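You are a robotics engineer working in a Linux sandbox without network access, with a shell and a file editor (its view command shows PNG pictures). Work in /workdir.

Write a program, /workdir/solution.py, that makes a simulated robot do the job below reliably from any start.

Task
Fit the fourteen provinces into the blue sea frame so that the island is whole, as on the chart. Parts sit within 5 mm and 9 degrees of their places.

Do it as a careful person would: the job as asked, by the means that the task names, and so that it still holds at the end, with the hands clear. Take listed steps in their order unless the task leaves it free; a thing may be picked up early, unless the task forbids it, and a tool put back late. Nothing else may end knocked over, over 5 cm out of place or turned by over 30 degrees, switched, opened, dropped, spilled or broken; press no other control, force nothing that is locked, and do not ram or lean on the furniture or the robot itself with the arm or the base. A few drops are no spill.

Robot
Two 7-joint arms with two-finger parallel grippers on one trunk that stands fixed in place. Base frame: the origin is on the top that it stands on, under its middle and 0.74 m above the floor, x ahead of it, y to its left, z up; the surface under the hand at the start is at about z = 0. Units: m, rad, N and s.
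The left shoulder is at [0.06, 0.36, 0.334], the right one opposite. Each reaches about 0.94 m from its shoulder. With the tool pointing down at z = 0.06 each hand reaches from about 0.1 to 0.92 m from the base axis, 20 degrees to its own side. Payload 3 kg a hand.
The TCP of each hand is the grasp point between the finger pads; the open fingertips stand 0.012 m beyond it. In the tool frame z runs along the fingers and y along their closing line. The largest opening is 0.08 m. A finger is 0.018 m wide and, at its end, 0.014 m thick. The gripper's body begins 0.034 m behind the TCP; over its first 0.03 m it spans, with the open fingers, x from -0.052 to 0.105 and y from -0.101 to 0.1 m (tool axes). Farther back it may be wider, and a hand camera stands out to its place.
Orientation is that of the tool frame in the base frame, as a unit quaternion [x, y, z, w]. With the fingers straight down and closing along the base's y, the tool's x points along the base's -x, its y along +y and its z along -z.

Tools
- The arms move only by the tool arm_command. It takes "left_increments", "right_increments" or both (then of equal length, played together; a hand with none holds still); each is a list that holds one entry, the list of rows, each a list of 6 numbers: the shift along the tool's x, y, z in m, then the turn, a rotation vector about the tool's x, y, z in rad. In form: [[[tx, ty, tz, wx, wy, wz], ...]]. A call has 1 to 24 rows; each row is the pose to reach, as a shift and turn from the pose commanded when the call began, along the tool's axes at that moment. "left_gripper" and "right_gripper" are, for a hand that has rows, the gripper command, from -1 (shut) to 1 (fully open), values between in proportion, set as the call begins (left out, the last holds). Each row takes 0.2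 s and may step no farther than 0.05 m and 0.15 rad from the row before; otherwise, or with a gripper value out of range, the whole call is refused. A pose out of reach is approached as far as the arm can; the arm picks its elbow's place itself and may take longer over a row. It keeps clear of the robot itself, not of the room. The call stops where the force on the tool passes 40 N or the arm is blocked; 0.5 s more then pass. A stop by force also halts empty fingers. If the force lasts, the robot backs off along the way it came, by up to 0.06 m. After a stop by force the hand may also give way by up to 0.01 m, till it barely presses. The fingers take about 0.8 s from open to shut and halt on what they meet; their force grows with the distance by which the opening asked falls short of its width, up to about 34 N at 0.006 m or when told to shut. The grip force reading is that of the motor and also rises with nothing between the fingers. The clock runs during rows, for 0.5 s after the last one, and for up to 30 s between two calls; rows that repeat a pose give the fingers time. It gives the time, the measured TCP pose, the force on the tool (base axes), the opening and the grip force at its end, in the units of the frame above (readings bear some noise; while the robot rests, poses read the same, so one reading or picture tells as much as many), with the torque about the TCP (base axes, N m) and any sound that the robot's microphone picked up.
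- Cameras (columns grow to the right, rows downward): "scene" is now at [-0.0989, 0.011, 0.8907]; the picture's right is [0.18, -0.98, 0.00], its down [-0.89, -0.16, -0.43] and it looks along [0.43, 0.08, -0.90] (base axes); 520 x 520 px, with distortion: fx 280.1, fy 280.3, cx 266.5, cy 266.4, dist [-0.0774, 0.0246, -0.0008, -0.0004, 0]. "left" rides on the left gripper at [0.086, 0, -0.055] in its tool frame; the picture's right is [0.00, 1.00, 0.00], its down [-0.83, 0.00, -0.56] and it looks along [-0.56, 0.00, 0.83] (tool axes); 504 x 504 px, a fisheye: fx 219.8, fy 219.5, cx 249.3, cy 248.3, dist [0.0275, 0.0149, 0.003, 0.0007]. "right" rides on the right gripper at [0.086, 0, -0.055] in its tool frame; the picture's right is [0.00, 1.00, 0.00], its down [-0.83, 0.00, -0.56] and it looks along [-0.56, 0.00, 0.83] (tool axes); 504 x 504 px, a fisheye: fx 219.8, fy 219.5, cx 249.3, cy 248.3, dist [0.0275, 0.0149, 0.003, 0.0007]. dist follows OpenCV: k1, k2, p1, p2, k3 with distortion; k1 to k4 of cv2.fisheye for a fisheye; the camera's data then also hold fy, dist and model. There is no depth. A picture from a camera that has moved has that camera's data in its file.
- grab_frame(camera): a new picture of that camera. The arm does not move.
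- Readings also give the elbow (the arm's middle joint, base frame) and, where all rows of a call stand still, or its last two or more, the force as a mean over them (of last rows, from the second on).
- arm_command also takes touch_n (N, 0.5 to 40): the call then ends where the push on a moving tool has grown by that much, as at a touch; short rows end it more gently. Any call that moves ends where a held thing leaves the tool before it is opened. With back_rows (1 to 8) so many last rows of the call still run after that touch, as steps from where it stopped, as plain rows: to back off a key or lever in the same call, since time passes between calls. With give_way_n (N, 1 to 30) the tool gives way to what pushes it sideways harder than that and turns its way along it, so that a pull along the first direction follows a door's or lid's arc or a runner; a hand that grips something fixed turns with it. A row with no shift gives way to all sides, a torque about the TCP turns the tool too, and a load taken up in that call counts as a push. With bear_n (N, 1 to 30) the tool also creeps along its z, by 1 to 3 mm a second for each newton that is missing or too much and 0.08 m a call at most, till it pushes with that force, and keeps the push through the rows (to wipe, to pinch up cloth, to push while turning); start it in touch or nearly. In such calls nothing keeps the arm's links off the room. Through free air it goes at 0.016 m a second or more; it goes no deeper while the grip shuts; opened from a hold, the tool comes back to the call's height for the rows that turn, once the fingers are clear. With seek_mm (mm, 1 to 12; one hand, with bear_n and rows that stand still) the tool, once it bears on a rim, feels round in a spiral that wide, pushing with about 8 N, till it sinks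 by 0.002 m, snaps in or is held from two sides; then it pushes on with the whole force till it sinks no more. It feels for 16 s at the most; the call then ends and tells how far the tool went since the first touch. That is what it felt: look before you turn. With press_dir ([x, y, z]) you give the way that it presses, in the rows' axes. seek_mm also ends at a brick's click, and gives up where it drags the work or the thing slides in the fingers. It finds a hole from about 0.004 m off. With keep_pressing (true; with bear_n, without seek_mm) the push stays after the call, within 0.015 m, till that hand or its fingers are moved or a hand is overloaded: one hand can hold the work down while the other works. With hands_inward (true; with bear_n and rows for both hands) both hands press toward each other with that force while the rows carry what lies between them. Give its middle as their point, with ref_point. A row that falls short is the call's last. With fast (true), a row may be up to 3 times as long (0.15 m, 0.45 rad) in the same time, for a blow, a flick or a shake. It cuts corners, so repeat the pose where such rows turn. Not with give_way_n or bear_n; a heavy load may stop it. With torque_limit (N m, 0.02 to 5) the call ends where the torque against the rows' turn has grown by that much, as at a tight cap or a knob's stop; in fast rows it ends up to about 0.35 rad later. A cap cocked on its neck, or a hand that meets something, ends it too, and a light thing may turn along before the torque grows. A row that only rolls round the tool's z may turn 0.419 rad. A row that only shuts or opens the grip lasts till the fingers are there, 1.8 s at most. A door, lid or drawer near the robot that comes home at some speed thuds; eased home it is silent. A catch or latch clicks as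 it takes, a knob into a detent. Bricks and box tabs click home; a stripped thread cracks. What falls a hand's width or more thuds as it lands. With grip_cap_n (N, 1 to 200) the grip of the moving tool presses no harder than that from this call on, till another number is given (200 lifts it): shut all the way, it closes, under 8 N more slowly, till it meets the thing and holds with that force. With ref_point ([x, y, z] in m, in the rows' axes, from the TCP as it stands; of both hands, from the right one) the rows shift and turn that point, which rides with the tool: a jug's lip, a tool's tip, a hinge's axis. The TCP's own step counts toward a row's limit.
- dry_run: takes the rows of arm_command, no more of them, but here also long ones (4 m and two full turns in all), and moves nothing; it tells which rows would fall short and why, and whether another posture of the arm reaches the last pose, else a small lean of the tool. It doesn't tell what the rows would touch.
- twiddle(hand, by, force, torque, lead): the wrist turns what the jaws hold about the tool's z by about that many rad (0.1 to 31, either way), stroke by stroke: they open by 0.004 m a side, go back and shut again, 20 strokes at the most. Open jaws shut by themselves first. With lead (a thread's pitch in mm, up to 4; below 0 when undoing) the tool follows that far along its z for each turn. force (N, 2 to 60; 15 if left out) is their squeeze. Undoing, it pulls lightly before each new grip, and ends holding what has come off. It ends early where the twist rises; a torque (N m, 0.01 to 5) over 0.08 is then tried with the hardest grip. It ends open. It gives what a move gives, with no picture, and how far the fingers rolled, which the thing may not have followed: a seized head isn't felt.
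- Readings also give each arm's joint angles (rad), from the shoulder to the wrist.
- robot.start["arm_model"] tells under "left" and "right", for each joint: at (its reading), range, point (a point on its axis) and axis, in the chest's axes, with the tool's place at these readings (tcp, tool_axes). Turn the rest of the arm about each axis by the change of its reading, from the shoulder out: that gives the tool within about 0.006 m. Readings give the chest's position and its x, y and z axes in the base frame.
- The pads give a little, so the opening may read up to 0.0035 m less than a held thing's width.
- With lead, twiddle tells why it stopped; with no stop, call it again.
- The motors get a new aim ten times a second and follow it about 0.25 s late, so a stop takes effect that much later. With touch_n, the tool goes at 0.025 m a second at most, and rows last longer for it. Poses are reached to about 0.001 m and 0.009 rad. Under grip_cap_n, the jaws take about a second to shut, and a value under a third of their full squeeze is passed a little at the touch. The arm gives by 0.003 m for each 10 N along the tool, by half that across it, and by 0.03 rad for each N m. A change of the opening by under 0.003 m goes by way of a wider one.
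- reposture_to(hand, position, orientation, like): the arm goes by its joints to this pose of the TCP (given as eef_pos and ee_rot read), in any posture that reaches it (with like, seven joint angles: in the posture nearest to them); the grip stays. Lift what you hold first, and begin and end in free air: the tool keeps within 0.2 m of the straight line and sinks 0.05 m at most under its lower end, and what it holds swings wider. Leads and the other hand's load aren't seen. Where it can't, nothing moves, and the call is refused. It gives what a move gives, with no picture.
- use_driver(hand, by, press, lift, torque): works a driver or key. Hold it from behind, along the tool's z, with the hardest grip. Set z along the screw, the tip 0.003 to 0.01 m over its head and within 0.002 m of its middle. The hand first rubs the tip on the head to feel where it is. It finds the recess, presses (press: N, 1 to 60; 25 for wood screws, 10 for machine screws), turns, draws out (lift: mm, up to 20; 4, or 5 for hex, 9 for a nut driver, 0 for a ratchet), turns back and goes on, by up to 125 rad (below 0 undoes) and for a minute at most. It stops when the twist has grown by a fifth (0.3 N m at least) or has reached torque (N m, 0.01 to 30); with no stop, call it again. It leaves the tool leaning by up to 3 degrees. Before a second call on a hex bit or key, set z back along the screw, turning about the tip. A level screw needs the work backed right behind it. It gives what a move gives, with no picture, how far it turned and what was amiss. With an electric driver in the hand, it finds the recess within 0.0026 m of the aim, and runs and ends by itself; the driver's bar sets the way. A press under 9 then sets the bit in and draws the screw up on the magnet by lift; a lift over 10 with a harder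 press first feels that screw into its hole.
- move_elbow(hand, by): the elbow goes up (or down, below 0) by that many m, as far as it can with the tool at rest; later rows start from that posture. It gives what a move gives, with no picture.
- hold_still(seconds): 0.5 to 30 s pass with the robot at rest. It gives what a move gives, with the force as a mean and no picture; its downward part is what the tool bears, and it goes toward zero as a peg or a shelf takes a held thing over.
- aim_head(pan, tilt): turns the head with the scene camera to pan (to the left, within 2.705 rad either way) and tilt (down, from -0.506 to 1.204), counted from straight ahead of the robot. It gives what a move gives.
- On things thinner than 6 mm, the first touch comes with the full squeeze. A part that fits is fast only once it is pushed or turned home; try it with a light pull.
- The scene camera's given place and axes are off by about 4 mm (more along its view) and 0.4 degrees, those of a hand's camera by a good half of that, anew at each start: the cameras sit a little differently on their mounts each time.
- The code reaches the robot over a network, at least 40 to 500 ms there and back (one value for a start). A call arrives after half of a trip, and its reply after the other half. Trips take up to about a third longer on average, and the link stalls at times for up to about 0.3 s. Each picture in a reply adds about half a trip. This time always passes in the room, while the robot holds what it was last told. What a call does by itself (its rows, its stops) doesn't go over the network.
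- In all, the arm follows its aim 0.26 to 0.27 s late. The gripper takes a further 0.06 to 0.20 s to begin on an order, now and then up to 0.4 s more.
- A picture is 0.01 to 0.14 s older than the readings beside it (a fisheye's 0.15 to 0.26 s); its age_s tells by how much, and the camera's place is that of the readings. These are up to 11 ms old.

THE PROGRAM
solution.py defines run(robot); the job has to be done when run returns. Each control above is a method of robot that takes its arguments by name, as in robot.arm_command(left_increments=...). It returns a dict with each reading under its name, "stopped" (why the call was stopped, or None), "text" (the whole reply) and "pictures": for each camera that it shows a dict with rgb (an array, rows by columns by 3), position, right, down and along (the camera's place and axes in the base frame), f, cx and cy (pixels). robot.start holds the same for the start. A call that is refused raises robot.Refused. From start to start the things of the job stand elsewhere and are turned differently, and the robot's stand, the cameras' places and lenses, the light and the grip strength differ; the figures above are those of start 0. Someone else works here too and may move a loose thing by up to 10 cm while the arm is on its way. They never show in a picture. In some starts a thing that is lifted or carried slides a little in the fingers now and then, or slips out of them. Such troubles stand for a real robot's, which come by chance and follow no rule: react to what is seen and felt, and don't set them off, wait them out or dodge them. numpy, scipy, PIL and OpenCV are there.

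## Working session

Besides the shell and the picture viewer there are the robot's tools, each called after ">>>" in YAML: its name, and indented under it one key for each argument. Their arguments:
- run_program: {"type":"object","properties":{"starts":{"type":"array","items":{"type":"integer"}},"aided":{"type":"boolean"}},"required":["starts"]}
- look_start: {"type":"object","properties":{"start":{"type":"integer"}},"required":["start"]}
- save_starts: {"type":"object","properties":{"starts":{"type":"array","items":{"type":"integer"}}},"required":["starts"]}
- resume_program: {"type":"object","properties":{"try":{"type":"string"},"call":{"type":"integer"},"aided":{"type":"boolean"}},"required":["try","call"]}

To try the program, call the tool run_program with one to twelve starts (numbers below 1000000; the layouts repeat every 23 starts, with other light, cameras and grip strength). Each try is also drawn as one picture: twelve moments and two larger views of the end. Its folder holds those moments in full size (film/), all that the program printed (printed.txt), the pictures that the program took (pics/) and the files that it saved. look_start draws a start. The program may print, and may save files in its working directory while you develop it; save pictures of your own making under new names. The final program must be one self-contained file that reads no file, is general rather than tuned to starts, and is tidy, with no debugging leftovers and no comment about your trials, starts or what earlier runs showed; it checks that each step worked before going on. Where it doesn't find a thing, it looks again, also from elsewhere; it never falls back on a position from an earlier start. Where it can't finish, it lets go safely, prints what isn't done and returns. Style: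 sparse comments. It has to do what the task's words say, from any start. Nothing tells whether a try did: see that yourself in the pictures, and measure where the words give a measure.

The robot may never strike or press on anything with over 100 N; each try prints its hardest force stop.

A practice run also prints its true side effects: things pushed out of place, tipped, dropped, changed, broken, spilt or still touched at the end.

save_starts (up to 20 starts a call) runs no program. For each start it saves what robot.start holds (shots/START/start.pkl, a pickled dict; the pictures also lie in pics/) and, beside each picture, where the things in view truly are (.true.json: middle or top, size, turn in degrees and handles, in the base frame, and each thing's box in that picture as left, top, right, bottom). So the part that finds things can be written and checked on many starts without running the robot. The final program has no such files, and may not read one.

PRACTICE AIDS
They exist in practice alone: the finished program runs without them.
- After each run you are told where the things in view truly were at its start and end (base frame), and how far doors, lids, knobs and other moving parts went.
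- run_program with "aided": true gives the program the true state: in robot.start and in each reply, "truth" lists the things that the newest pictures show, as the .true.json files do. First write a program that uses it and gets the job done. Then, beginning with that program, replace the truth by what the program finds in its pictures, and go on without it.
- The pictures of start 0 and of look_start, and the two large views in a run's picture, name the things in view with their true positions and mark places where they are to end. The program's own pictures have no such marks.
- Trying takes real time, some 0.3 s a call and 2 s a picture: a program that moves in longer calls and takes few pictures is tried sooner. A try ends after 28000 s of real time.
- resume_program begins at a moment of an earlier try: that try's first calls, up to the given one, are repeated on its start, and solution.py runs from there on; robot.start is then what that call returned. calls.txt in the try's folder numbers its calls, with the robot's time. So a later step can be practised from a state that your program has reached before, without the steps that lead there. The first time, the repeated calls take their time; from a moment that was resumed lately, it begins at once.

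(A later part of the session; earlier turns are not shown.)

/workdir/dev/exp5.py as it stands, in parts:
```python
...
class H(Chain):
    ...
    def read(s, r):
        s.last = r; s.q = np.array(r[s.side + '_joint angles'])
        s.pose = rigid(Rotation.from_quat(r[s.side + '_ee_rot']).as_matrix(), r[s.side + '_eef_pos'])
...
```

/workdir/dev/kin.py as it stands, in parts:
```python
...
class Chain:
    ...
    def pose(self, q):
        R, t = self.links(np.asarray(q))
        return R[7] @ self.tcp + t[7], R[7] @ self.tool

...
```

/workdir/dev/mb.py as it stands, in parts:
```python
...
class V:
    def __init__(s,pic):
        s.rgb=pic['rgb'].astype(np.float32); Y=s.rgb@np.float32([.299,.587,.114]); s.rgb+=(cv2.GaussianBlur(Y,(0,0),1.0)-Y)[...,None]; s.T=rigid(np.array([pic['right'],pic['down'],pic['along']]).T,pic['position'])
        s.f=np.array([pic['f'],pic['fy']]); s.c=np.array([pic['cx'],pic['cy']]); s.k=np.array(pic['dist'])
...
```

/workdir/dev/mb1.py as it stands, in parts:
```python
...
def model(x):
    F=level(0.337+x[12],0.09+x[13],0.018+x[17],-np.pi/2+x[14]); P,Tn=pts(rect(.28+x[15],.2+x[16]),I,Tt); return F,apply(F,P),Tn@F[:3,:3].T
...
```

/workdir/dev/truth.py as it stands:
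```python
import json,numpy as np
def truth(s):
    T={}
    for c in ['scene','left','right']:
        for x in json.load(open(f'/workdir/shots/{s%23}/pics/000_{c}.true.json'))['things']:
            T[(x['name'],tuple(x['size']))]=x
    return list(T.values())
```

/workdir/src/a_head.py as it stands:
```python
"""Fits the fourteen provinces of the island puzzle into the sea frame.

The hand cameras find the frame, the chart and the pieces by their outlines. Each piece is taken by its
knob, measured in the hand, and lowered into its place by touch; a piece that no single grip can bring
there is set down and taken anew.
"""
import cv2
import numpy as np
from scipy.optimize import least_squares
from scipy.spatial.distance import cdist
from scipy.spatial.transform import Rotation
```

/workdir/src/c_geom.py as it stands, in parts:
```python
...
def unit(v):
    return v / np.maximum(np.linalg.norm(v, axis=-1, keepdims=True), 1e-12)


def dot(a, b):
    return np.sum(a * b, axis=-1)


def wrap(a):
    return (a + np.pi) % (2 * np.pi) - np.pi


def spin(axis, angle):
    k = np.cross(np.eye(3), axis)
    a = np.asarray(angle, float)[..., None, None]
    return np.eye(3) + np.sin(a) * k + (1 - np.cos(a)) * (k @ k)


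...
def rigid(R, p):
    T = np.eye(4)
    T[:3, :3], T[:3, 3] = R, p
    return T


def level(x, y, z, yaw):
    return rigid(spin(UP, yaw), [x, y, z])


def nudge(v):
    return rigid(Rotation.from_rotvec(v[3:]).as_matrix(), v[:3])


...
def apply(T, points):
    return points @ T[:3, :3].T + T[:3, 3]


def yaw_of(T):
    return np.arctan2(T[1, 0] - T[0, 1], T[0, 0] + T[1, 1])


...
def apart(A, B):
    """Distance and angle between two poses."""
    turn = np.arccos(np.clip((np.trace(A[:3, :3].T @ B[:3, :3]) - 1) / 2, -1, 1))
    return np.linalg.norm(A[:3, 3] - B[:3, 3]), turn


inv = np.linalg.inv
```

```bash
cd /workdir; cat > dev/mkmodel.py <<'E'
import pickle, numpy as np, textwrap
Q,K,coast,R,names=pickle.load(open('dev/model.pkl','rb'))
order=[9,3,0,5,10,11,13,8,4,6,12,7,1,2]
label={0:'north-west',1:'northern',2:'north-east',3:'western',4:'western',5:'inland',6:'inland',7:'inland',8:'eastern',9:'south-west',10:'southern',11:'southern',12:'eastern',13:'south-east'}
I=lambda a: ', '.join(str(int(round(v*1e4))) for v in np.ravel(a))
out=['# The puzzle as the chart draws it, in tenths of a mm from the middle of the frame: the coast, and for each',
'# province its name, knob and outline.']
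out+=textwrap.wrap('COAST = ('+I(coast)+')',118,subsequent_indent='    ')
out+=['PROVINCES = [']
for i in order:
    out+=textwrap.wrap(f"('{label[i]} {names[i]}', ({I(K[i])}), ({I(Q[i])})),",118,initial_indent='    ',subsequent_indent='     ')
out[-1]=out[-1][:-1]+']'
open('src/b_model.py','w').write('\n'.join(out)+'''
FRAME_HALF = np.array([0.1395, 0.0995])
PLATE, TRAY, RIM, KNOB, KNOB_RADIUS, PIECE_RADIUS = 0.008, 0.01, 0.018, 0.019, 0.007, 0.041
CHART_HALF_WIDTH, CHART_DEPTH, CHART_HEIGHT, CHART_LEAN = 0.21, 0.195, 0.27, np.radians(60)
CHART_SCALE, CHART_MIDDLE = 1.307, 0.144
# Logarithms of red and of blue over green, less those of the bare wood.
TINTS = {'wood': (0, 0), 'grey': (-0.24, 0.33), 'sea': (-0.76, 0.62), 'yellow': (-0.07, -0.39),
         'green': (-0.47, -0.15), 'pink': (0.11, 0.4), 'orange': (0.19, -0.29), 'purple': (0.04, 0.68),
         'red': (0.47, 0.15), 'teal': (-0.73, 0.24)}
COLOURS = list(TINTS)

''')
print(R)
E
python3 dev/mkmodel.py; cat src/b_model.py; python3 - <<'E'
import numpy as np
o=np.load('/workdir/dev/frame_mosaic.npy')
t=lambda c: np.log((c[[0,2]]+4)/(c[1]+4))
w=t(o[20,750]); print(w, t(o[1075,750]), t(o[500,750]))
for p in [(200,150),(1000,300),(1000,1300),(200,1420),(895,1010),(875,1010),(110,750),(140,750)]: print(p,t(o[p])-w)
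import pickle
st=pickle.load(open('/workdir/shots/0/start.pkl','rb')); print(st['arm_model']['left']['range'])
E
```

```text
[[-0.13944068 -0.09936982]
 [ 0.13944068 -0.09936982]
 [ 0.13944068  0.09936982]
 [-0.13944068  0.09936982]]
# The puzzle as the chart draws it, in tenths of a mm from the middle of the frame: the coast, and for each
# province its name, knob and outline.
COAST = (-1224, -2, -1175, 151, -1083, 260, -957, 333, -828, 383, -738, 429, -695, 492, -678, 602, -656, 709, -583,
    811, -455, 860, -300, 853, -132, 815, 44, 785, 218, 788, 542, 856, 709, 856, 836, 807, 920, 718, 1016, 524, 1075,
    442, 1146, 361, 1211, 262, 1245, 146, 1251, -4, 1244, -188, 1249, -403, 1231, -518, 1159, -615, 1021, -669, 842,
    -672, 520, -623, 417, -639, 222, -783, 51, -845, -142, -861, -285, -830, -409, -777, -517, -739, -641, -723, -790,
    -718, -969, -697, -1110, -641, -1203, -546, -1244, -425, -1250, -296, -1244, -163)
PROVINCES = [
    ('south-west pink', (-921, -438), (-1229, -192, -1235, -298, -1228, -420, -1190, -538, -1102, -628, -964, -682,
     -793, -702, -686, -705, -617, -624, -633, -513, -672, -424, -666, -274, -716, -186, -821, -231, -970, -171,
     -1132, -233)),
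    ('western orange', (-917, 58), (-1228, -178, -1133, -218, -970, -157, -823, -216, -720, -174, -709, -71, -600, 23,
     -706, 175, -677, 334, -752, 401, -958, 314, -1072, 247, -1161, 143, -1209, -8)),
    ('north-west yellow', (-442, 594), (-735, 403, -667, 342, -571, 337, -494, 413, -355, 385, -205, 420, -242, 520,
     -200, 645, -191, 811, -295, 837, -452, 845, -574, 798, -643, 701, -683, 481)),
    ('inland red', (-371, 180), (-689, 190, -647, 105, -581, 29, -475, -28, -383, -27, -313, -6, -225, -72, -138, 11,
     -89, 92, -78, 190, -123, 261, -159, 380, -198, 407, -357, 371, -490, 399, -567, 321, -664, 328)),
    ('southern orange', (-314, -614), (-671, -705, -499, -725, -271, -817, -137, -846, -15, -834, -99, -706, -67,
     -623, -93, -501, -144, -343, -241, -388, -325, -459, -492, -437, -621, -516, -602, -628)),
    ('southern red', (149, -553), (-127, -349, -80, -498, -52, -622, -83, -705, 2, -831, 44, -830, 210, -770, 429,
     -611, 427, -527, 384, -396, 285, -341, 222, -314, 137, -314, 4, -380)),
    ('south-east teal', (1024, -352), (839, -90, 805, -221, 859, -373, 798, -507, 832, -614, 830, -655, 1016, -653,
     1149, -601, 1217, -508, 1232, -399, 1227, -191, 1232, -42, 1067, -52, 984, -125)),
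    ('eastern green', (936, 175), (994, 515, 881, 433, 754, 404, 704, 347, 640, 244, 658, 143, 677, -2, 755, -66, 839,
     -74, 980, -109, 1059, -38, 1235, -27, 1229, 143, 1194, 258, 1134, 348)),
    ('western purple', (-438, -233), (-696, -78, -706, -177, -652, -273, -658, -420, -624, -502, -496, -423, -329,
     -446, -248, -377, -146, -330, -124, -224, -159, -162, -232, -85, -317, -20, -396, -42, -486, -41, -588, 16)),
    ('inland teal', (85, -98), (-63, 191, -72, 97, -125, 3, -209, -83, -147, -155, -110, -222, -132, -332, 2, -365,
     132, -300, 220, -298, 285, -320, 364, -225, 407, -126, 299, -10, 207, 59, 119, 117, 57, 248)),
    ('eastern purple', (604, -330), (498, -26, 422, -126, 375, -232, 297, -331, 397, -388, 440, -522, 446, -618, 519,
     -606, 813, -646, 817, -613, 783, -507, 844, -373, 790, -221, 825, -87, 750, -80, 667, -12)),
    ('inland yellow', (396, 204), (69, 255, 128, 130, 306, 3, 414, -115, 492, -13, 663, 1, 628, 251, 686, 343, 585,
     351, 471, 478, 369, 479, 173, 362, 165, 320)),
    ('northern green', (42, 544), (-176, 804, -186, 640, -226, 520, -190, 422, -145, 388, -109, 271, -66, 202, 148,
     320, 165, 380, 263, 428, 349, 489, 278, 638, 317, 791, 220, 770, 42, 768)),
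    ('north-east pink', (633, 618), (295, 640, 365, 493, 478, 492, 589, 365, 691, 355, 748, 417, 874, 447, 992, 534,
     906, 709, 826, 795, 702, 841, 585, 840, 335, 797))]
FRAME_HALF = np.array([0.1395, 0.0995])
PLATE, TRAY, RIM, KNOB, KNOB_RADIUS, PIECE_RADIUS = 0.008, 0.01, 0.018, 0.019, 0.007, 0.041
CHART_HALF_WIDTH, CHART_DEPTH, CHART_HEIGHT, CHART_LEAN = 0.21, 0.195, 0.27, np.radians(60)
CHART_SCALE, CHART_MIDDLE = 1.307, 0.144
# Logarithms of red and of blue over green, less those of the bare wood.
TINTS = {'wood': (0, 0), 'grey': (-0.24, 0.33), 'sea': (-0.76, 0.62), 'yellow': (-0.07, -0.39),
         'green': (-0.47, -0.15), 'pink': (0.11, 0.4), 'orange': (0.19, -0.29), 'purple': (0.04, 0.68),
         'red': (0.47, 0.15), 'teal': (-0.73, 0.24)}
COLOURS = list(TINTS)

[ 0.2879993  -0.49408466] [ 0.2828718 -0.4693971] [ 0.21088582 -0.44409764]
(200, 150) [-0.70948416  0.5002001 ]
(1000, 300) [-0.6553379   0.49834186]
(1000, 1300) [-0.64063776  0.5033472 ]
(200, 1420) [-0.69719744  0.51363444]
(895, 1010) [-0.56108475  0.46333608]
(875, 1010) [-0.44368023  0.41569704]
(110, 750) [-0.65941584  0.4918609 ]
(140, 750) [-0.4429074   0.41014582]
[[-2.86234, 2.86234], [-1.72788, 1.72788], [-2.86234, 2.86234], [0.10472, 3.03687], [-2.86234, 2.86234], [-0.57596, 3.12414], [-3.64774, 2.07694]]
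```

```bash
cd /workdir; sed -i "s/'sea': (-0.76, 0.62)/'sea': (-0.64, 0.5)/" dev/mkmodel.py; python3 dev/mkmodel.py >/dev/null
cat > src/e_vision.py <<'E'

def solve(residuals, spread, rounds=4):
    """Robust least squares on errors in pixels; each unknown is drawn toward zero within its spread."""
    spread = np.asarray(spread, float)
    x, free = np.zeros(len(spread)), np.flatnonzero(spread)
    for _ in range(rounds):
        r = residuals(x)
        J = np.array([(residuals(x + 1e-6 * e) - r) / 1e-6 for e in np.eye(len(x))[free]])
        w, pull = 1 / (0.3 ** 2 + r ** 2), 1 / spread[free] ** 2
        x[free] -= np.linalg.solve(J * w @ J.T + np.diag(pull), J @ (w * r) + pull * x[free])
    return x


def corners(tenths):
    return np.reshape(tenths, (-1, 2)) / 1e4


def grid(half, step):
    count = int(round(half / step))
    return np.arange(-count, count + 1) * step


def mask_of(polygons, xs, ys):
    image = np.zeros((len(ys), len(xs)), np.uint8)
    cv2.fillPoly(image, [np.round(16 * (p - [xs[0], ys[0]]) / (xs[1] - xs[0])).astype(np.int32) for p in polygons],
                 1, shift=4)
    return image


class Shape:
    """A flat painted face; the paint lies to the left of its outlines."""

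    def __init__(self, colour, outlines, step, band):
        self.colour, self.outlines, self.step = COLOURS.index(colour), outlines, step
        points, tangents = [], []
        for outline in outlines:
            for a, b in zip(outline, np.roll(outline, -1, 0)):
                count = max(1, int(np.linalg.norm(b - a) / step) - 1)
                points += [(a + b) / 2 + unit(b - a) * step * (k - (count - 1) / 2) for k in range(count)]
                tangents += [unit(b - a)] * count
        self.points, self.tangents = (np.c_[v, np.zeros(len(v))] for v in (points, tangents))
        self.half = np.ceil((np.abs(np.vstack(outlines)).max(0) + band) / step) * step
        fine = mask_of(outlines, *(grid(h, step / 4) for h in self.half))
        inside, outside = (cv2.distanceTransform(m, cv2.DIST_L2, 5)[::4, ::4] * step / 4 for m in (fine, 1 - fine))
        inside, outside = ((d > 0) & (d < band) for d in (inside, outside))
        self.template = np.float32(inside / inside.sum() - outside / outside.sum()) / 2


class Piece(Shape):
    """Its pose is that of the foot of its knob, on the painted face."""

    def __init__(self, name, knob, outline):
        super().__init__(name.split()[-1], [corners(outline) - corners(knob)], 0.0012, 0.0045)
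        self.name, self.home = name, level(*corners(knob)[0], 0, 0)
        self.pose, self.seated = None, False


SEA = [FRAME_HALF * [[-1, -1], [1, -1], [1, 1], [-1, 1]], corners(COAST)]
FRAME = Shape('sea', SEA, 0.004, 0.012)
CHART = Shape('sea', [outline * CHART_SCALE for outline in SEA], 0.006, 0.018)
CHART_FACE = rigid(spin([1, 0, 0], CHART_LEAN), [0, 0, 0]) @ level(0, CHART_MIDDLE, 0, 0)


class View:
    """A picture of a hand's camera."""

    def __init__(self, picture, gap, tool):
        self.given = rigid(np.array([picture['right'], picture['down'], picture['along']]).T, picture['position'])
        self.focal, self.centre = np.array([picture['f'], picture['fy']]), np.array([picture['cx'], picture['cy']])
        self.bend, self.tool = np.r_[np.array(picture['dist'])[::-1], 1], tool
        self.correct(np.zeros(9))
        rgb = np.float32(picture['rgb'])
        # The pictures' colour is less sharp than their brightness; edges are true only where both are alike.
        grey = cv2.cvtColor(rgb, cv2.COLOR_RGB2GRAY)
        self.rgb = rgb + (cv2.GaussianBlur(grey, (0, 0), 1.0) - grey)[..., None]
        self.clear = self.unhidden(gap)
        tint = np.log(np.maximum(self.rgb, 0) + 4)
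        tint = tint[..., ::2] - tint[..., 1:2]
        wood = np.array([0.3, -0.48])
        for width in (0.25, 0.15, 0.1):
            like = self.clear & (np.linalg.norm(tint - wood, axis=-1) < width)
            if like.any():
                wood = np.median(tint[like], 0)
        self.wood = unit(np.exp([wood[0], 0, wood[1]]))
        self.labels = cdist((tint - wood).reshape(-1, 2), list(TINTS.values())).argmin(1).reshape(grey.shape)

    def correct(self, errors):
        """Allows for the errors of the mount (six), of the focal length and of the picture's centre."""
        self.errors, self.pose = errors, self.given @ nudge(errors[:6])
        self.eye = self.pose[:3, 3]
        return self

    def project(self, points):
        x, y, z = np.moveaxis((points - self.eye) @ self.pose[:3, :3], -1, 0)
        r = np.hypot(x, y) + 1e-9
        angle = np.minimum(np.arctan2(r, z), 1.6)
        scale = angle * np.polyval(self.bend, angle ** 2) / r * (1 + self.errors[6])
        return np.stack([x * scale, y * scale], -1) * self.focal + self.centre + self.errors[7:]

    def unhidden(self, gap):
        """Where neither the lens's rim nor the hand is in the way."""
        height, width = self.rgb.shape[:2]
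        y, x = np.mgrid[:height, :width] - self.centre[::-1, None, None]
        clear = np.uint8((np.hypot(x, y) < 0.485 * width) & (y < 142 - 0.0007 * x ** 2))
        for side in (1, -1):
            for half, inner, outer, ends in ((0.0105, -0.001, 0.0155, (0.013, -0.011)),
                                             (0.013, 0.004, 0.031, (-0.009, -0.04))):
                box = [(a, side * (gap / 2 + b), c) for a in (-half, half) for b in (inner, outer) for c in ends]
                cv2.fillConvexPoly(clear, cv2.convexHull(np.int32(self.project(apply(self.tool, np.array(box))))), 0)
        return cv2.erode(clear, np.ones((5, 5), np.uint8)) > 0

    def sample(self, image, px):
        return cv2.remap(np.float32(image), np.float32(px), None, cv2.INTER_LINEAR)

    def match(self, shape, planes, span):
        """The best fit of a shape's colour among poses, each shifted by up to span in its plane, and its score."""
        paint = np.float32(np.where(self.labels == shape.colour, 1, -1) * self.clear)
        xs, ys = (grid(h + s, shape.step) for h, s in zip(shape.half, np.broadcast_to(span, 2)))
        flat = np.stack(np.meshgrid(xs, ys, [0.0]), -1)[:, :, 0]
        found, best = None, -1
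        for T in planes:
            scores = cv2.matchTemplate(self.sample(paint, self.project(apply(T, flat))), shape.template, cv2.TM_CCORR)
            _, score, _, (i, j) = cv2.minMaxLoc(scores)
            if score > best:
                found, best = T @ level(xs[i] + shape.half[0], ys[j] + shape.half[1], 0, 0), score
        return found, best

    def edges(self, shape, T, reach):
        """Where the paint ends near the outline: its points, their pixels and normals, and how many are in sight."""
        px = self.project(apply(T, shape.points))
        along = unit(self.project(apply(T, shape.points + 1e-4 * shape.tangents)) - px)
        out = along[:, ::-1] * [-1, 1]
        seen = self.sample(self.clear, px[None])[0] > 0.99
        if isinstance(shape, Piece):
            ray = apply(inv(T), self.eye) - shape.points
            for height in np.linspace(0, KNOB, 5):
                seen &= np.linalg.norm((shape.points + ray * height / ray[:, 2:])[:, :2], axis=1) > KNOB_RADIUS + 0.002
        steps = grid(reach + 4, 0.5)
        line = px[:, None] + out[:, None] * steps[:, None]
        tinge = sum(self.sample(self.rgb, line + k * along[:, None]) for k in (-1, 0, 1)) / 3
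        tinge -= (tinge @ self.wood)[..., None] * self.wood
        red, blue = list(TINTS.values())[shape.colour]
        paint = self.wood * np.exp([red, 0, blue])
        amount = tinge @ unit(paint - (paint @ self.wood) * self.wood)
        at = np.argmax((amount[:, :-6] - amount[:, 6:])[:, 5:-5], 1) + 8
        near = np.arange(len(px))[:, None], at[:, None] + np.arange(-7, 8)
        high, low = amount[near][:, :3].mean(1), amount[near][:, -3:].mean(1)
        shift = 0.5 * ((amount[near][:, 3:-3] - low[:, None]) / np.maximum(high - low, 1e-6)[:, None] - 0.5).sum(1)
        bare = np.linalg.norm(tinge[near][:, -3:].mean(1), axis=1) < 0.55 * high
        good = seen & bare & (high - low > 6) & (np.abs(shift) < 0.8)
        return shape.points[good], (px + out * (steps[at] + shift)[:, None])[good], out[good], seen.sum()

    def misfit(self, T, edges):
        return dot(self.project(apply(T, edges[0])) - edges[1], edges[2])

    def spots(self, colour, height):
        """The middles of the patches of a colour that have about a piece's size, if they lie at that height."""
        xs = grid(min(1.5 * (self.eye[2] - height) + 0.1, 0.5), 0.003)
        flat = np.stack(np.meshgrid(xs + self.eye[0], xs + self.eye[1], [height]), -1)[:, :, 0]
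        paint = self.sample((self.labels == colour) & self.clear, self.project(flat)) > 0.5
        _, _, stats, middles = cv2.connectedComponentsWithStats(cv2.dilate(np.uint8(paint), np.ones((2, 2), np.uint8)))
        return [flat[0, 0] + 0.003 * np.r_[m - 0.5, 0] for m, s in zip(middles, stats) if 100 < s[4] < 800]


FLAT = np.array([0.01, 0.01, 0, 0, 0, 0.2])


def fit(views, shape, T, spread=FLAT, reaches=(5, 3, 2)):
    """Refines a pose on the outline; also gives the share of the outline in sight that agrees with it."""
    x = np.zeros(6)
    for reach in reaches:
        found = [view.edges(shape, T @ nudge(x), reach) for view in views]

        def misfits(y):
            return np.concatenate([view.misfit(T @ nudge(y), edges) for view, edges in zip(views, found)])
        x = solve(misfits, spread, 5)
    return T @ nudge(x), np.sum(np.abs(misfits(x)) < 0.6) / max(sum(edges[3] for edges in found), 40)


def turned(T, half, step):
    return [T @ level(0, 0, 0, angle) for angle in grid(half, step)]


def find_frame(view):
    T, score = view.match(FRAME, turned(level(*view.eye[:2], RIM, 0), np.pi, 0.15), 0.35)
    T, score = view.match(FRAME, turned(T, 0.12, 0.03), 0.02)
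    return fit([view], FRAME, T)[0] if score > 0.6 else None


def find_chart(view):
    planes = [level(x, view.eye[1], 0, -np.pi / 2) @ CHART_FACE for x in np.arange(0.35, 0.75, 0.02)]
    T, score = view.match(CHART, planes, (0.4, 0))
    for scale in (1, 0.4):
        planes = [foot @ level(0, y, 0, 0) @ CHART_FACE for foot in turned(T @ inv(CHART_FACE), 0.12 * scale, 0.03 * scale)
                  for y in grid(0.012 * scale, 0.004 * scale)]
        T, score = view.match(CHART, planes, (0.018, 0))
    return T @ inv(CHART_FACE), score


def recognise(view, kinds, spot):
    """Which of some pieces lies at a spot: the piece, its pose and how well its outline agrees."""
    results = []
    for piece in kinds:
        T, score = view.match(piece, turned(level(*spot, 0), np.pi, 0.12), 0.012)
        results.append((score, piece, T))
    score, piece, T = max(results, key=lambda result: result[0])
    T, share = fit([view], piece, T)
    return piece, T, share, score, min(r[0] for r in results)


def calibrate(views, T):
    """The errors of a camera, and the frame's pose, from several views of the frame."""
    x = np.zeros(15 + 6 * len(views))
    spread = [0.003] * 3 + [0.008] * 3 + [0.003, 0.5, 0.5, *FLAT] + ([3e-5] * 3 + [2e-4] * 3) * len(views)

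    def corrected(y):
        return [view.correct(y[:9] + np.r_[own, 0, 0, 0]) for view, own in zip(views, y[15:].reshape(-1, 6))]
    for reach in (8, 4, 2):
        found = [view.edges(FRAME, T @ nudge(x[9:15]), reach) for view in corrected(x)]
        x = solve(lambda y: np.concatenate([view.misfit(T @ nudge(y[9:15]), edges)
                                            for view, edges in zip(corrected(y), found)]), spread, 5)
    return x[:9], T @ nudge(x[9:15])

E
sed -i '/^CHART_HALF_WIDTH, CHART_DEPTH/d' src/d_arm.py
sed -i '/least_squares/d' src/a_head.py
cat > dev/lib.py <<'E'
import sys,os,pickle,time; sys.path.insert(0,'/workdir/dev')
for _f in sorted(os.listdir('/workdir/src')):
    if _f.endswith('.py'): exec(compile(open('/workdir/src/'+_f).read(),_f,'exec'))
from truth import truth
np.set_printoptions(precision=4, suppress=True, linewidth=190)
PIECES=[Piece(*p) for p in PROVINCES]
def size_of(p): return np.ptp(p.outlines[0],axis=0)
def true_pose(x):
    p=min([p for p in PIECES if p.name.split()[-1]==x['name'].split()[0]],key=lambda p:np.abs(size_of(p)+.0008-x['size'][:2]).sum())
    o=p.outlines[0]; mid=(o.max(0)+o.min(0))/2
    return p,level(*x['centre'][:2],x['centre'][2]-0.006,np.radians(x['yaw']))@level(-mid[0],-mid[1],0,0)
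PAL=np.array([(150,110,60),(128,128,128),(0,200,255),(255,255,0),(0,160,0),(255,150,200),(255,120,0),(130,0,200),(255,0,0),(0,130,120)],np.uint8)
def show(v): return np.hstack([np.clip(v.rgb*(0.5+0.5*v.clear[...,None]),0,255).astype(np.uint8),PAL[v.labels]*v.clear[...,None]])
def draw(v,im,shape,T,k=1,col=(255,255,255)):
    for o in shape.outlines:
        P=np.vstack([np.linspace(a,b,6) for a,b in zip(o,np.roll(o,-1,0))])
        cv2.polylines(im,[np.int32(((v.project(apply(T,np.c_[P,0*P[:,0]]))+.5)*k-.5)*16)],True,col,1,cv2.LINE_AA,4)
def tool_of(r,side): return rigid(Rotation.from_quat(r[side+'_ee_rot']).as_matrix(),r[side+'_eef_pos'])
E
cat > dev/t5.py <<'E'
exec(open('/workdir/dev/lib.py').read())
L=[d for d in pickle.load(open('runs/005_start0/log.pkl','rb')) if 'pic' in d]
V=[View(d['pic'],d['read'][d['side']+'_finger_gap'],tool_of(d['read'],d['side'])) for d in L]
cv2.imwrite('dev/m0.png',np.vstack([np.hstack([show(V[a]),show(V[b])]) for a,b in ((0,3),(9,14),(17,12))])[...,::-1])
TP=dict(true_pose(x) for x in truth(0) if 'province' in x['name'])
for i in (0,2,3,8,9,17):
    v=V[i]; t=time.time(); F=find_frame(v); t1=time.time(); C,sc=find_chart(v); t2=time.time()
    print(i,None if F is None else (F[:2,3],np.degrees(yaw_of(F))),C[:2,3],np.degrees(yaw_of(C)),sc,t1-t,t2-t1)
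    for c in range(3,10):
        for s in v.spots(c,PLATE):
            p,T,share,score,other=recognise(v,[p for p in PIECES if p.colour==c],s)
            print('   ',p.name,s[:2],'share %.2f score %.2f other %.2f'%(share,score,other),np.array(apart(T,TP[p]))*[1000,57.3])
    print(time.time()-t2)
E
python3 dev/t5.py
```

```text
0 (array([0.3403, 0.0869]), np.float64(-90.160149922343)) [0.5437 0.0841] -89.31245064584301 0.6866036653518677 0.598670244216919 0.3071427345275879
    northern green [0.5203 0.5069] share 0.86 score 0.63 other 0.45 [9.49   2.0199]
    north-east pink [ 0.4385 -0.2746] share 0.52 score 0.31 other 0.25 [124.3889 178.8433]
    north-east pink [ 0.5429 -0.214 ] share 0.90 score 0.73 other 0.60 [4.7585 0.2745]
    south-west pink [ 0.8638 -0.0628] share 0.03 score 0.30 other 0.30 [786.4275  19.9541]
    south-west pink [0.4924 0.1066] share 0.38 score 0.37 other 0.33 [407.0994  93.2792]
    southern orange [0.6044 0.1323] share 0.00 score 0.44 other 0.41 [129.9419 179.3946]
    southern orange [0.4932 0.1966] share 0.96 score 0.82 other 0.44 [3.9877 0.8538]
    eastern purple [ 0.4391 -0.2706] share 0.93 score 0.63 other 0.46 [3.8184 0.875 ]
    western purple [0.4934 0.1076] share 1.00 score 0.73 other 0.41 [4.6326 0.4377]
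    inland red [0.6135 0.0636] share 0.02 score 0.36 other 0.34 [266.4167 106.0088]
    inland red [0.4459 0.2815] share 0.81 score 0.74 other 0.54 [6.1567 0.634 ]
    south-east teal [ 0.2891 -0.1091] share 1.00 score 0.67 other 0.50 [4.548  0.0471]
    inland teal [0.5681 0.3811] share 0.94 score 0.53 other 0.39 [6.8928 1.3239]
3.876174211502075
2 (array([0.3379, 0.0868]), np.float64(-89.6974880760408)) [0.5404 0.0894] -90.0 0.4060647487640381 0.6067929267883301 0.2805333137512207
    north-west yellow [ 0.1674 -0.1195] share 0.61 score 0.37 other 0.37 [415.7719 144.604 ]
    north-west yellow [0.2305 0.2762] share 0.86 score 0.68 other 0.45 [6.4886 0.4031]
    eastern green [ 0.2438 -0.2591] share 1.00 score 0.43 other 0.38 [3.9059 0.5943]
    eastern green [ 0.772  -0.0728] share 0.13 score 0.26 other 0.25 [559.162  137.0606]
    northern green [0.5191 0.5084] share 0.87 score 0.65 other 0.44 [8.3605 1.0122]
    south-west pink [ 0.4477 -0.2665] share 0.56 score 0.25 other 0.24 [728.2745  30.2532]
    north-east pink [ 0.5421 -0.2129] share 0.88 score 0.76 other 0.62 [3.8881 1.1292]
    south-west pink [ 0.8567 -0.0764] share 0.06 score 0.33 other 0.28 [787.4392 115.6333]
    north-east pink [0.708  0.1562] share 0.00 score 0.16 other 0.13 [404.118  170.7675]
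    south-west pink [0.6168 0.2227] share 0.01 score 0.42 other 0.34 [430.3305 163.8518]
    south-west pink [0.2415 0.4188] share 0.93 score 0.53 other 0.41 [8.3929 0.6123]
    western orange [0.1293 0.0445] share 0.87 score 0.42 other 0.32 [5.7867 0.7433]
    western orange [0.5993 0.1332] share 0.03 score 0.46 other 0.46 [497.8451 145.632 ]
    southern orange [0.7765 0.2234] share 0.00 score 0.21 other 0.16 [290.0077  83.1306]
    southern orange [0.492  0.1978] share 0.94 score 0.84 other 0.44 [3.2681 1.0663]
    eastern purple [ 0.4386 -0.2697] share 0.94 score 0.59 other 0.48 [2.9824 0.9067]
    western purple [0.4921 0.108 ] share 1.00 score 0.75 other 0.42 [3.8416 0.2152]
    inland red [0.6083 0.0643] share 0.04 score 0.36 other 0.35 [262.0087 167.2448]
    inland red [0.4442 0.2819] share 0.79 score 0.76 other 0.52 [5.2142 0.7429]
    south-east teal [ 0.2891 -0.1097] share 0.96 score 0.64 other 0.49 [4.0853 0.6457]
    inland teal [ 0.6113 -0.0717] share 0.00 score 0.38 other 0.38 [461.7712  92.4969]
    inland teal [0.567  0.3824] share 0.94 score 0.50 other 0.40 [5.9105 0.6433]
6.242393493652344
3 (array([0.3368, 0.0881]), np.float64(-89.71804220622492)) [0.538  0.0899] -90.0 0.19814616441726685 0.6204891204833984 0.32827043533325195
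    north-east pink [ 0.4405 -0.2693] share 0.25 score 0.24 other 0.23 [113.3864 152.4483]
    north-east pink [ 0.5407 -0.2128] share 0.98 score 0.63 other 0.57 [3.5768 0.3963]
    south-west pink [0.4885 0.1125] share 0.32 score 0.31 other 0.29 [406.3434  91.6156]
    north-east pink [0.6702 0.2121] share 0.04 score 0.28 other 0.26 [438.8995  91.4652]
    southern orange [0.49   0.1972] share 0.89 score 0.72 other 0.37 [3.1352 0.9229]
    eastern purple [ 0.437  -0.2692] share 0.94 score 0.49 other 0.45 [1.984  1.1971]
    western purple [ 0.68   -0.0234] share 0.03 score 0.36 other 0.35 [224.5804 103.1552]
    western purple [0.4896 0.1081] share 1.00 score 0.62 other 0.35 [3.4149 0.3721]
    inland red [0.4424 0.2805] share 0.72 score 0.72 other 0.49 [5.4753 0.5799]
    south-east teal [ 0.2926 -0.1015] share 1.00 score 0.46 other 0.40 [2.0758 0.1642]
    inland teal [0.565  0.3816] share 0.90 score 0.48 other 0.39 [7.2555 1.7256]
3.077432870864868
8 None [0.5396 0.086 ] -88.96867596876452 0.32282912731170654 0.5456464290618896 0.2629842758178711
    northern green [0.518  0.5109] share 0.89 score 0.68 other 0.46 [6.0706 0.631 ]
    north-east pink [0.6785 0.1897] share 0.00 score 0.31 other 0.31 [419.77    67.6275]
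    southern orange [0.6044 0.074 ] share 0.00 score 0.27 other 0.25 [176.2541  88.7694]
    southern orange [0.4906 0.2021] share 0.96 score 0.73 other 0.40 [0.976  0.4348]
    western purple [0.4899 0.1134] share 0.96 score 0.72 other 0.39 [1.8117 0.0474]
    southern red [ 0.6461 -0.0172] share 0.00 score 0.23 other 0.21 [598.0508  14.3746]
    inland red [0.4437 0.2851] share 0.81 score 0.76 other 0.52 [2.5264 0.3738]
    inland teal [0.5686 0.3744] share 0.94 score 0.37 other 0.35 [3.8368 1.2518]
2.3792316913604736
9 None [0.5398 0.0853] -88.28112661460753 0.12706822156906128 0.5130743980407715 0.28194284439086914
    northern green [0.5159 0.5095] share 0.71 score 0.68 other 0.43 [8.5732 1.202 ]
    western purple [0.4903 0.1125] share 0.99 score 0.70 other 0.38 [1.5812 0.0626]
    inland red [0.4415 0.2856] share 0.58 score 0.68 other 0.48 [2.6197 0.5932]
0.7743613719940186
17 None [0.5406 0.0869] -90.3437746770785 0.17180585861206055 0.453505277633667 0.24543499946594238
    north-east pink [ 0.5393 -0.2136] share 0.99 score 0.61 other 0.44 [0.446  0.0231]
    eastern purple [ 0.4352 -0.2701] share 0.98 score 0.83 other 0.51 [0.6474 0.4873]
0.5598723888397217
```

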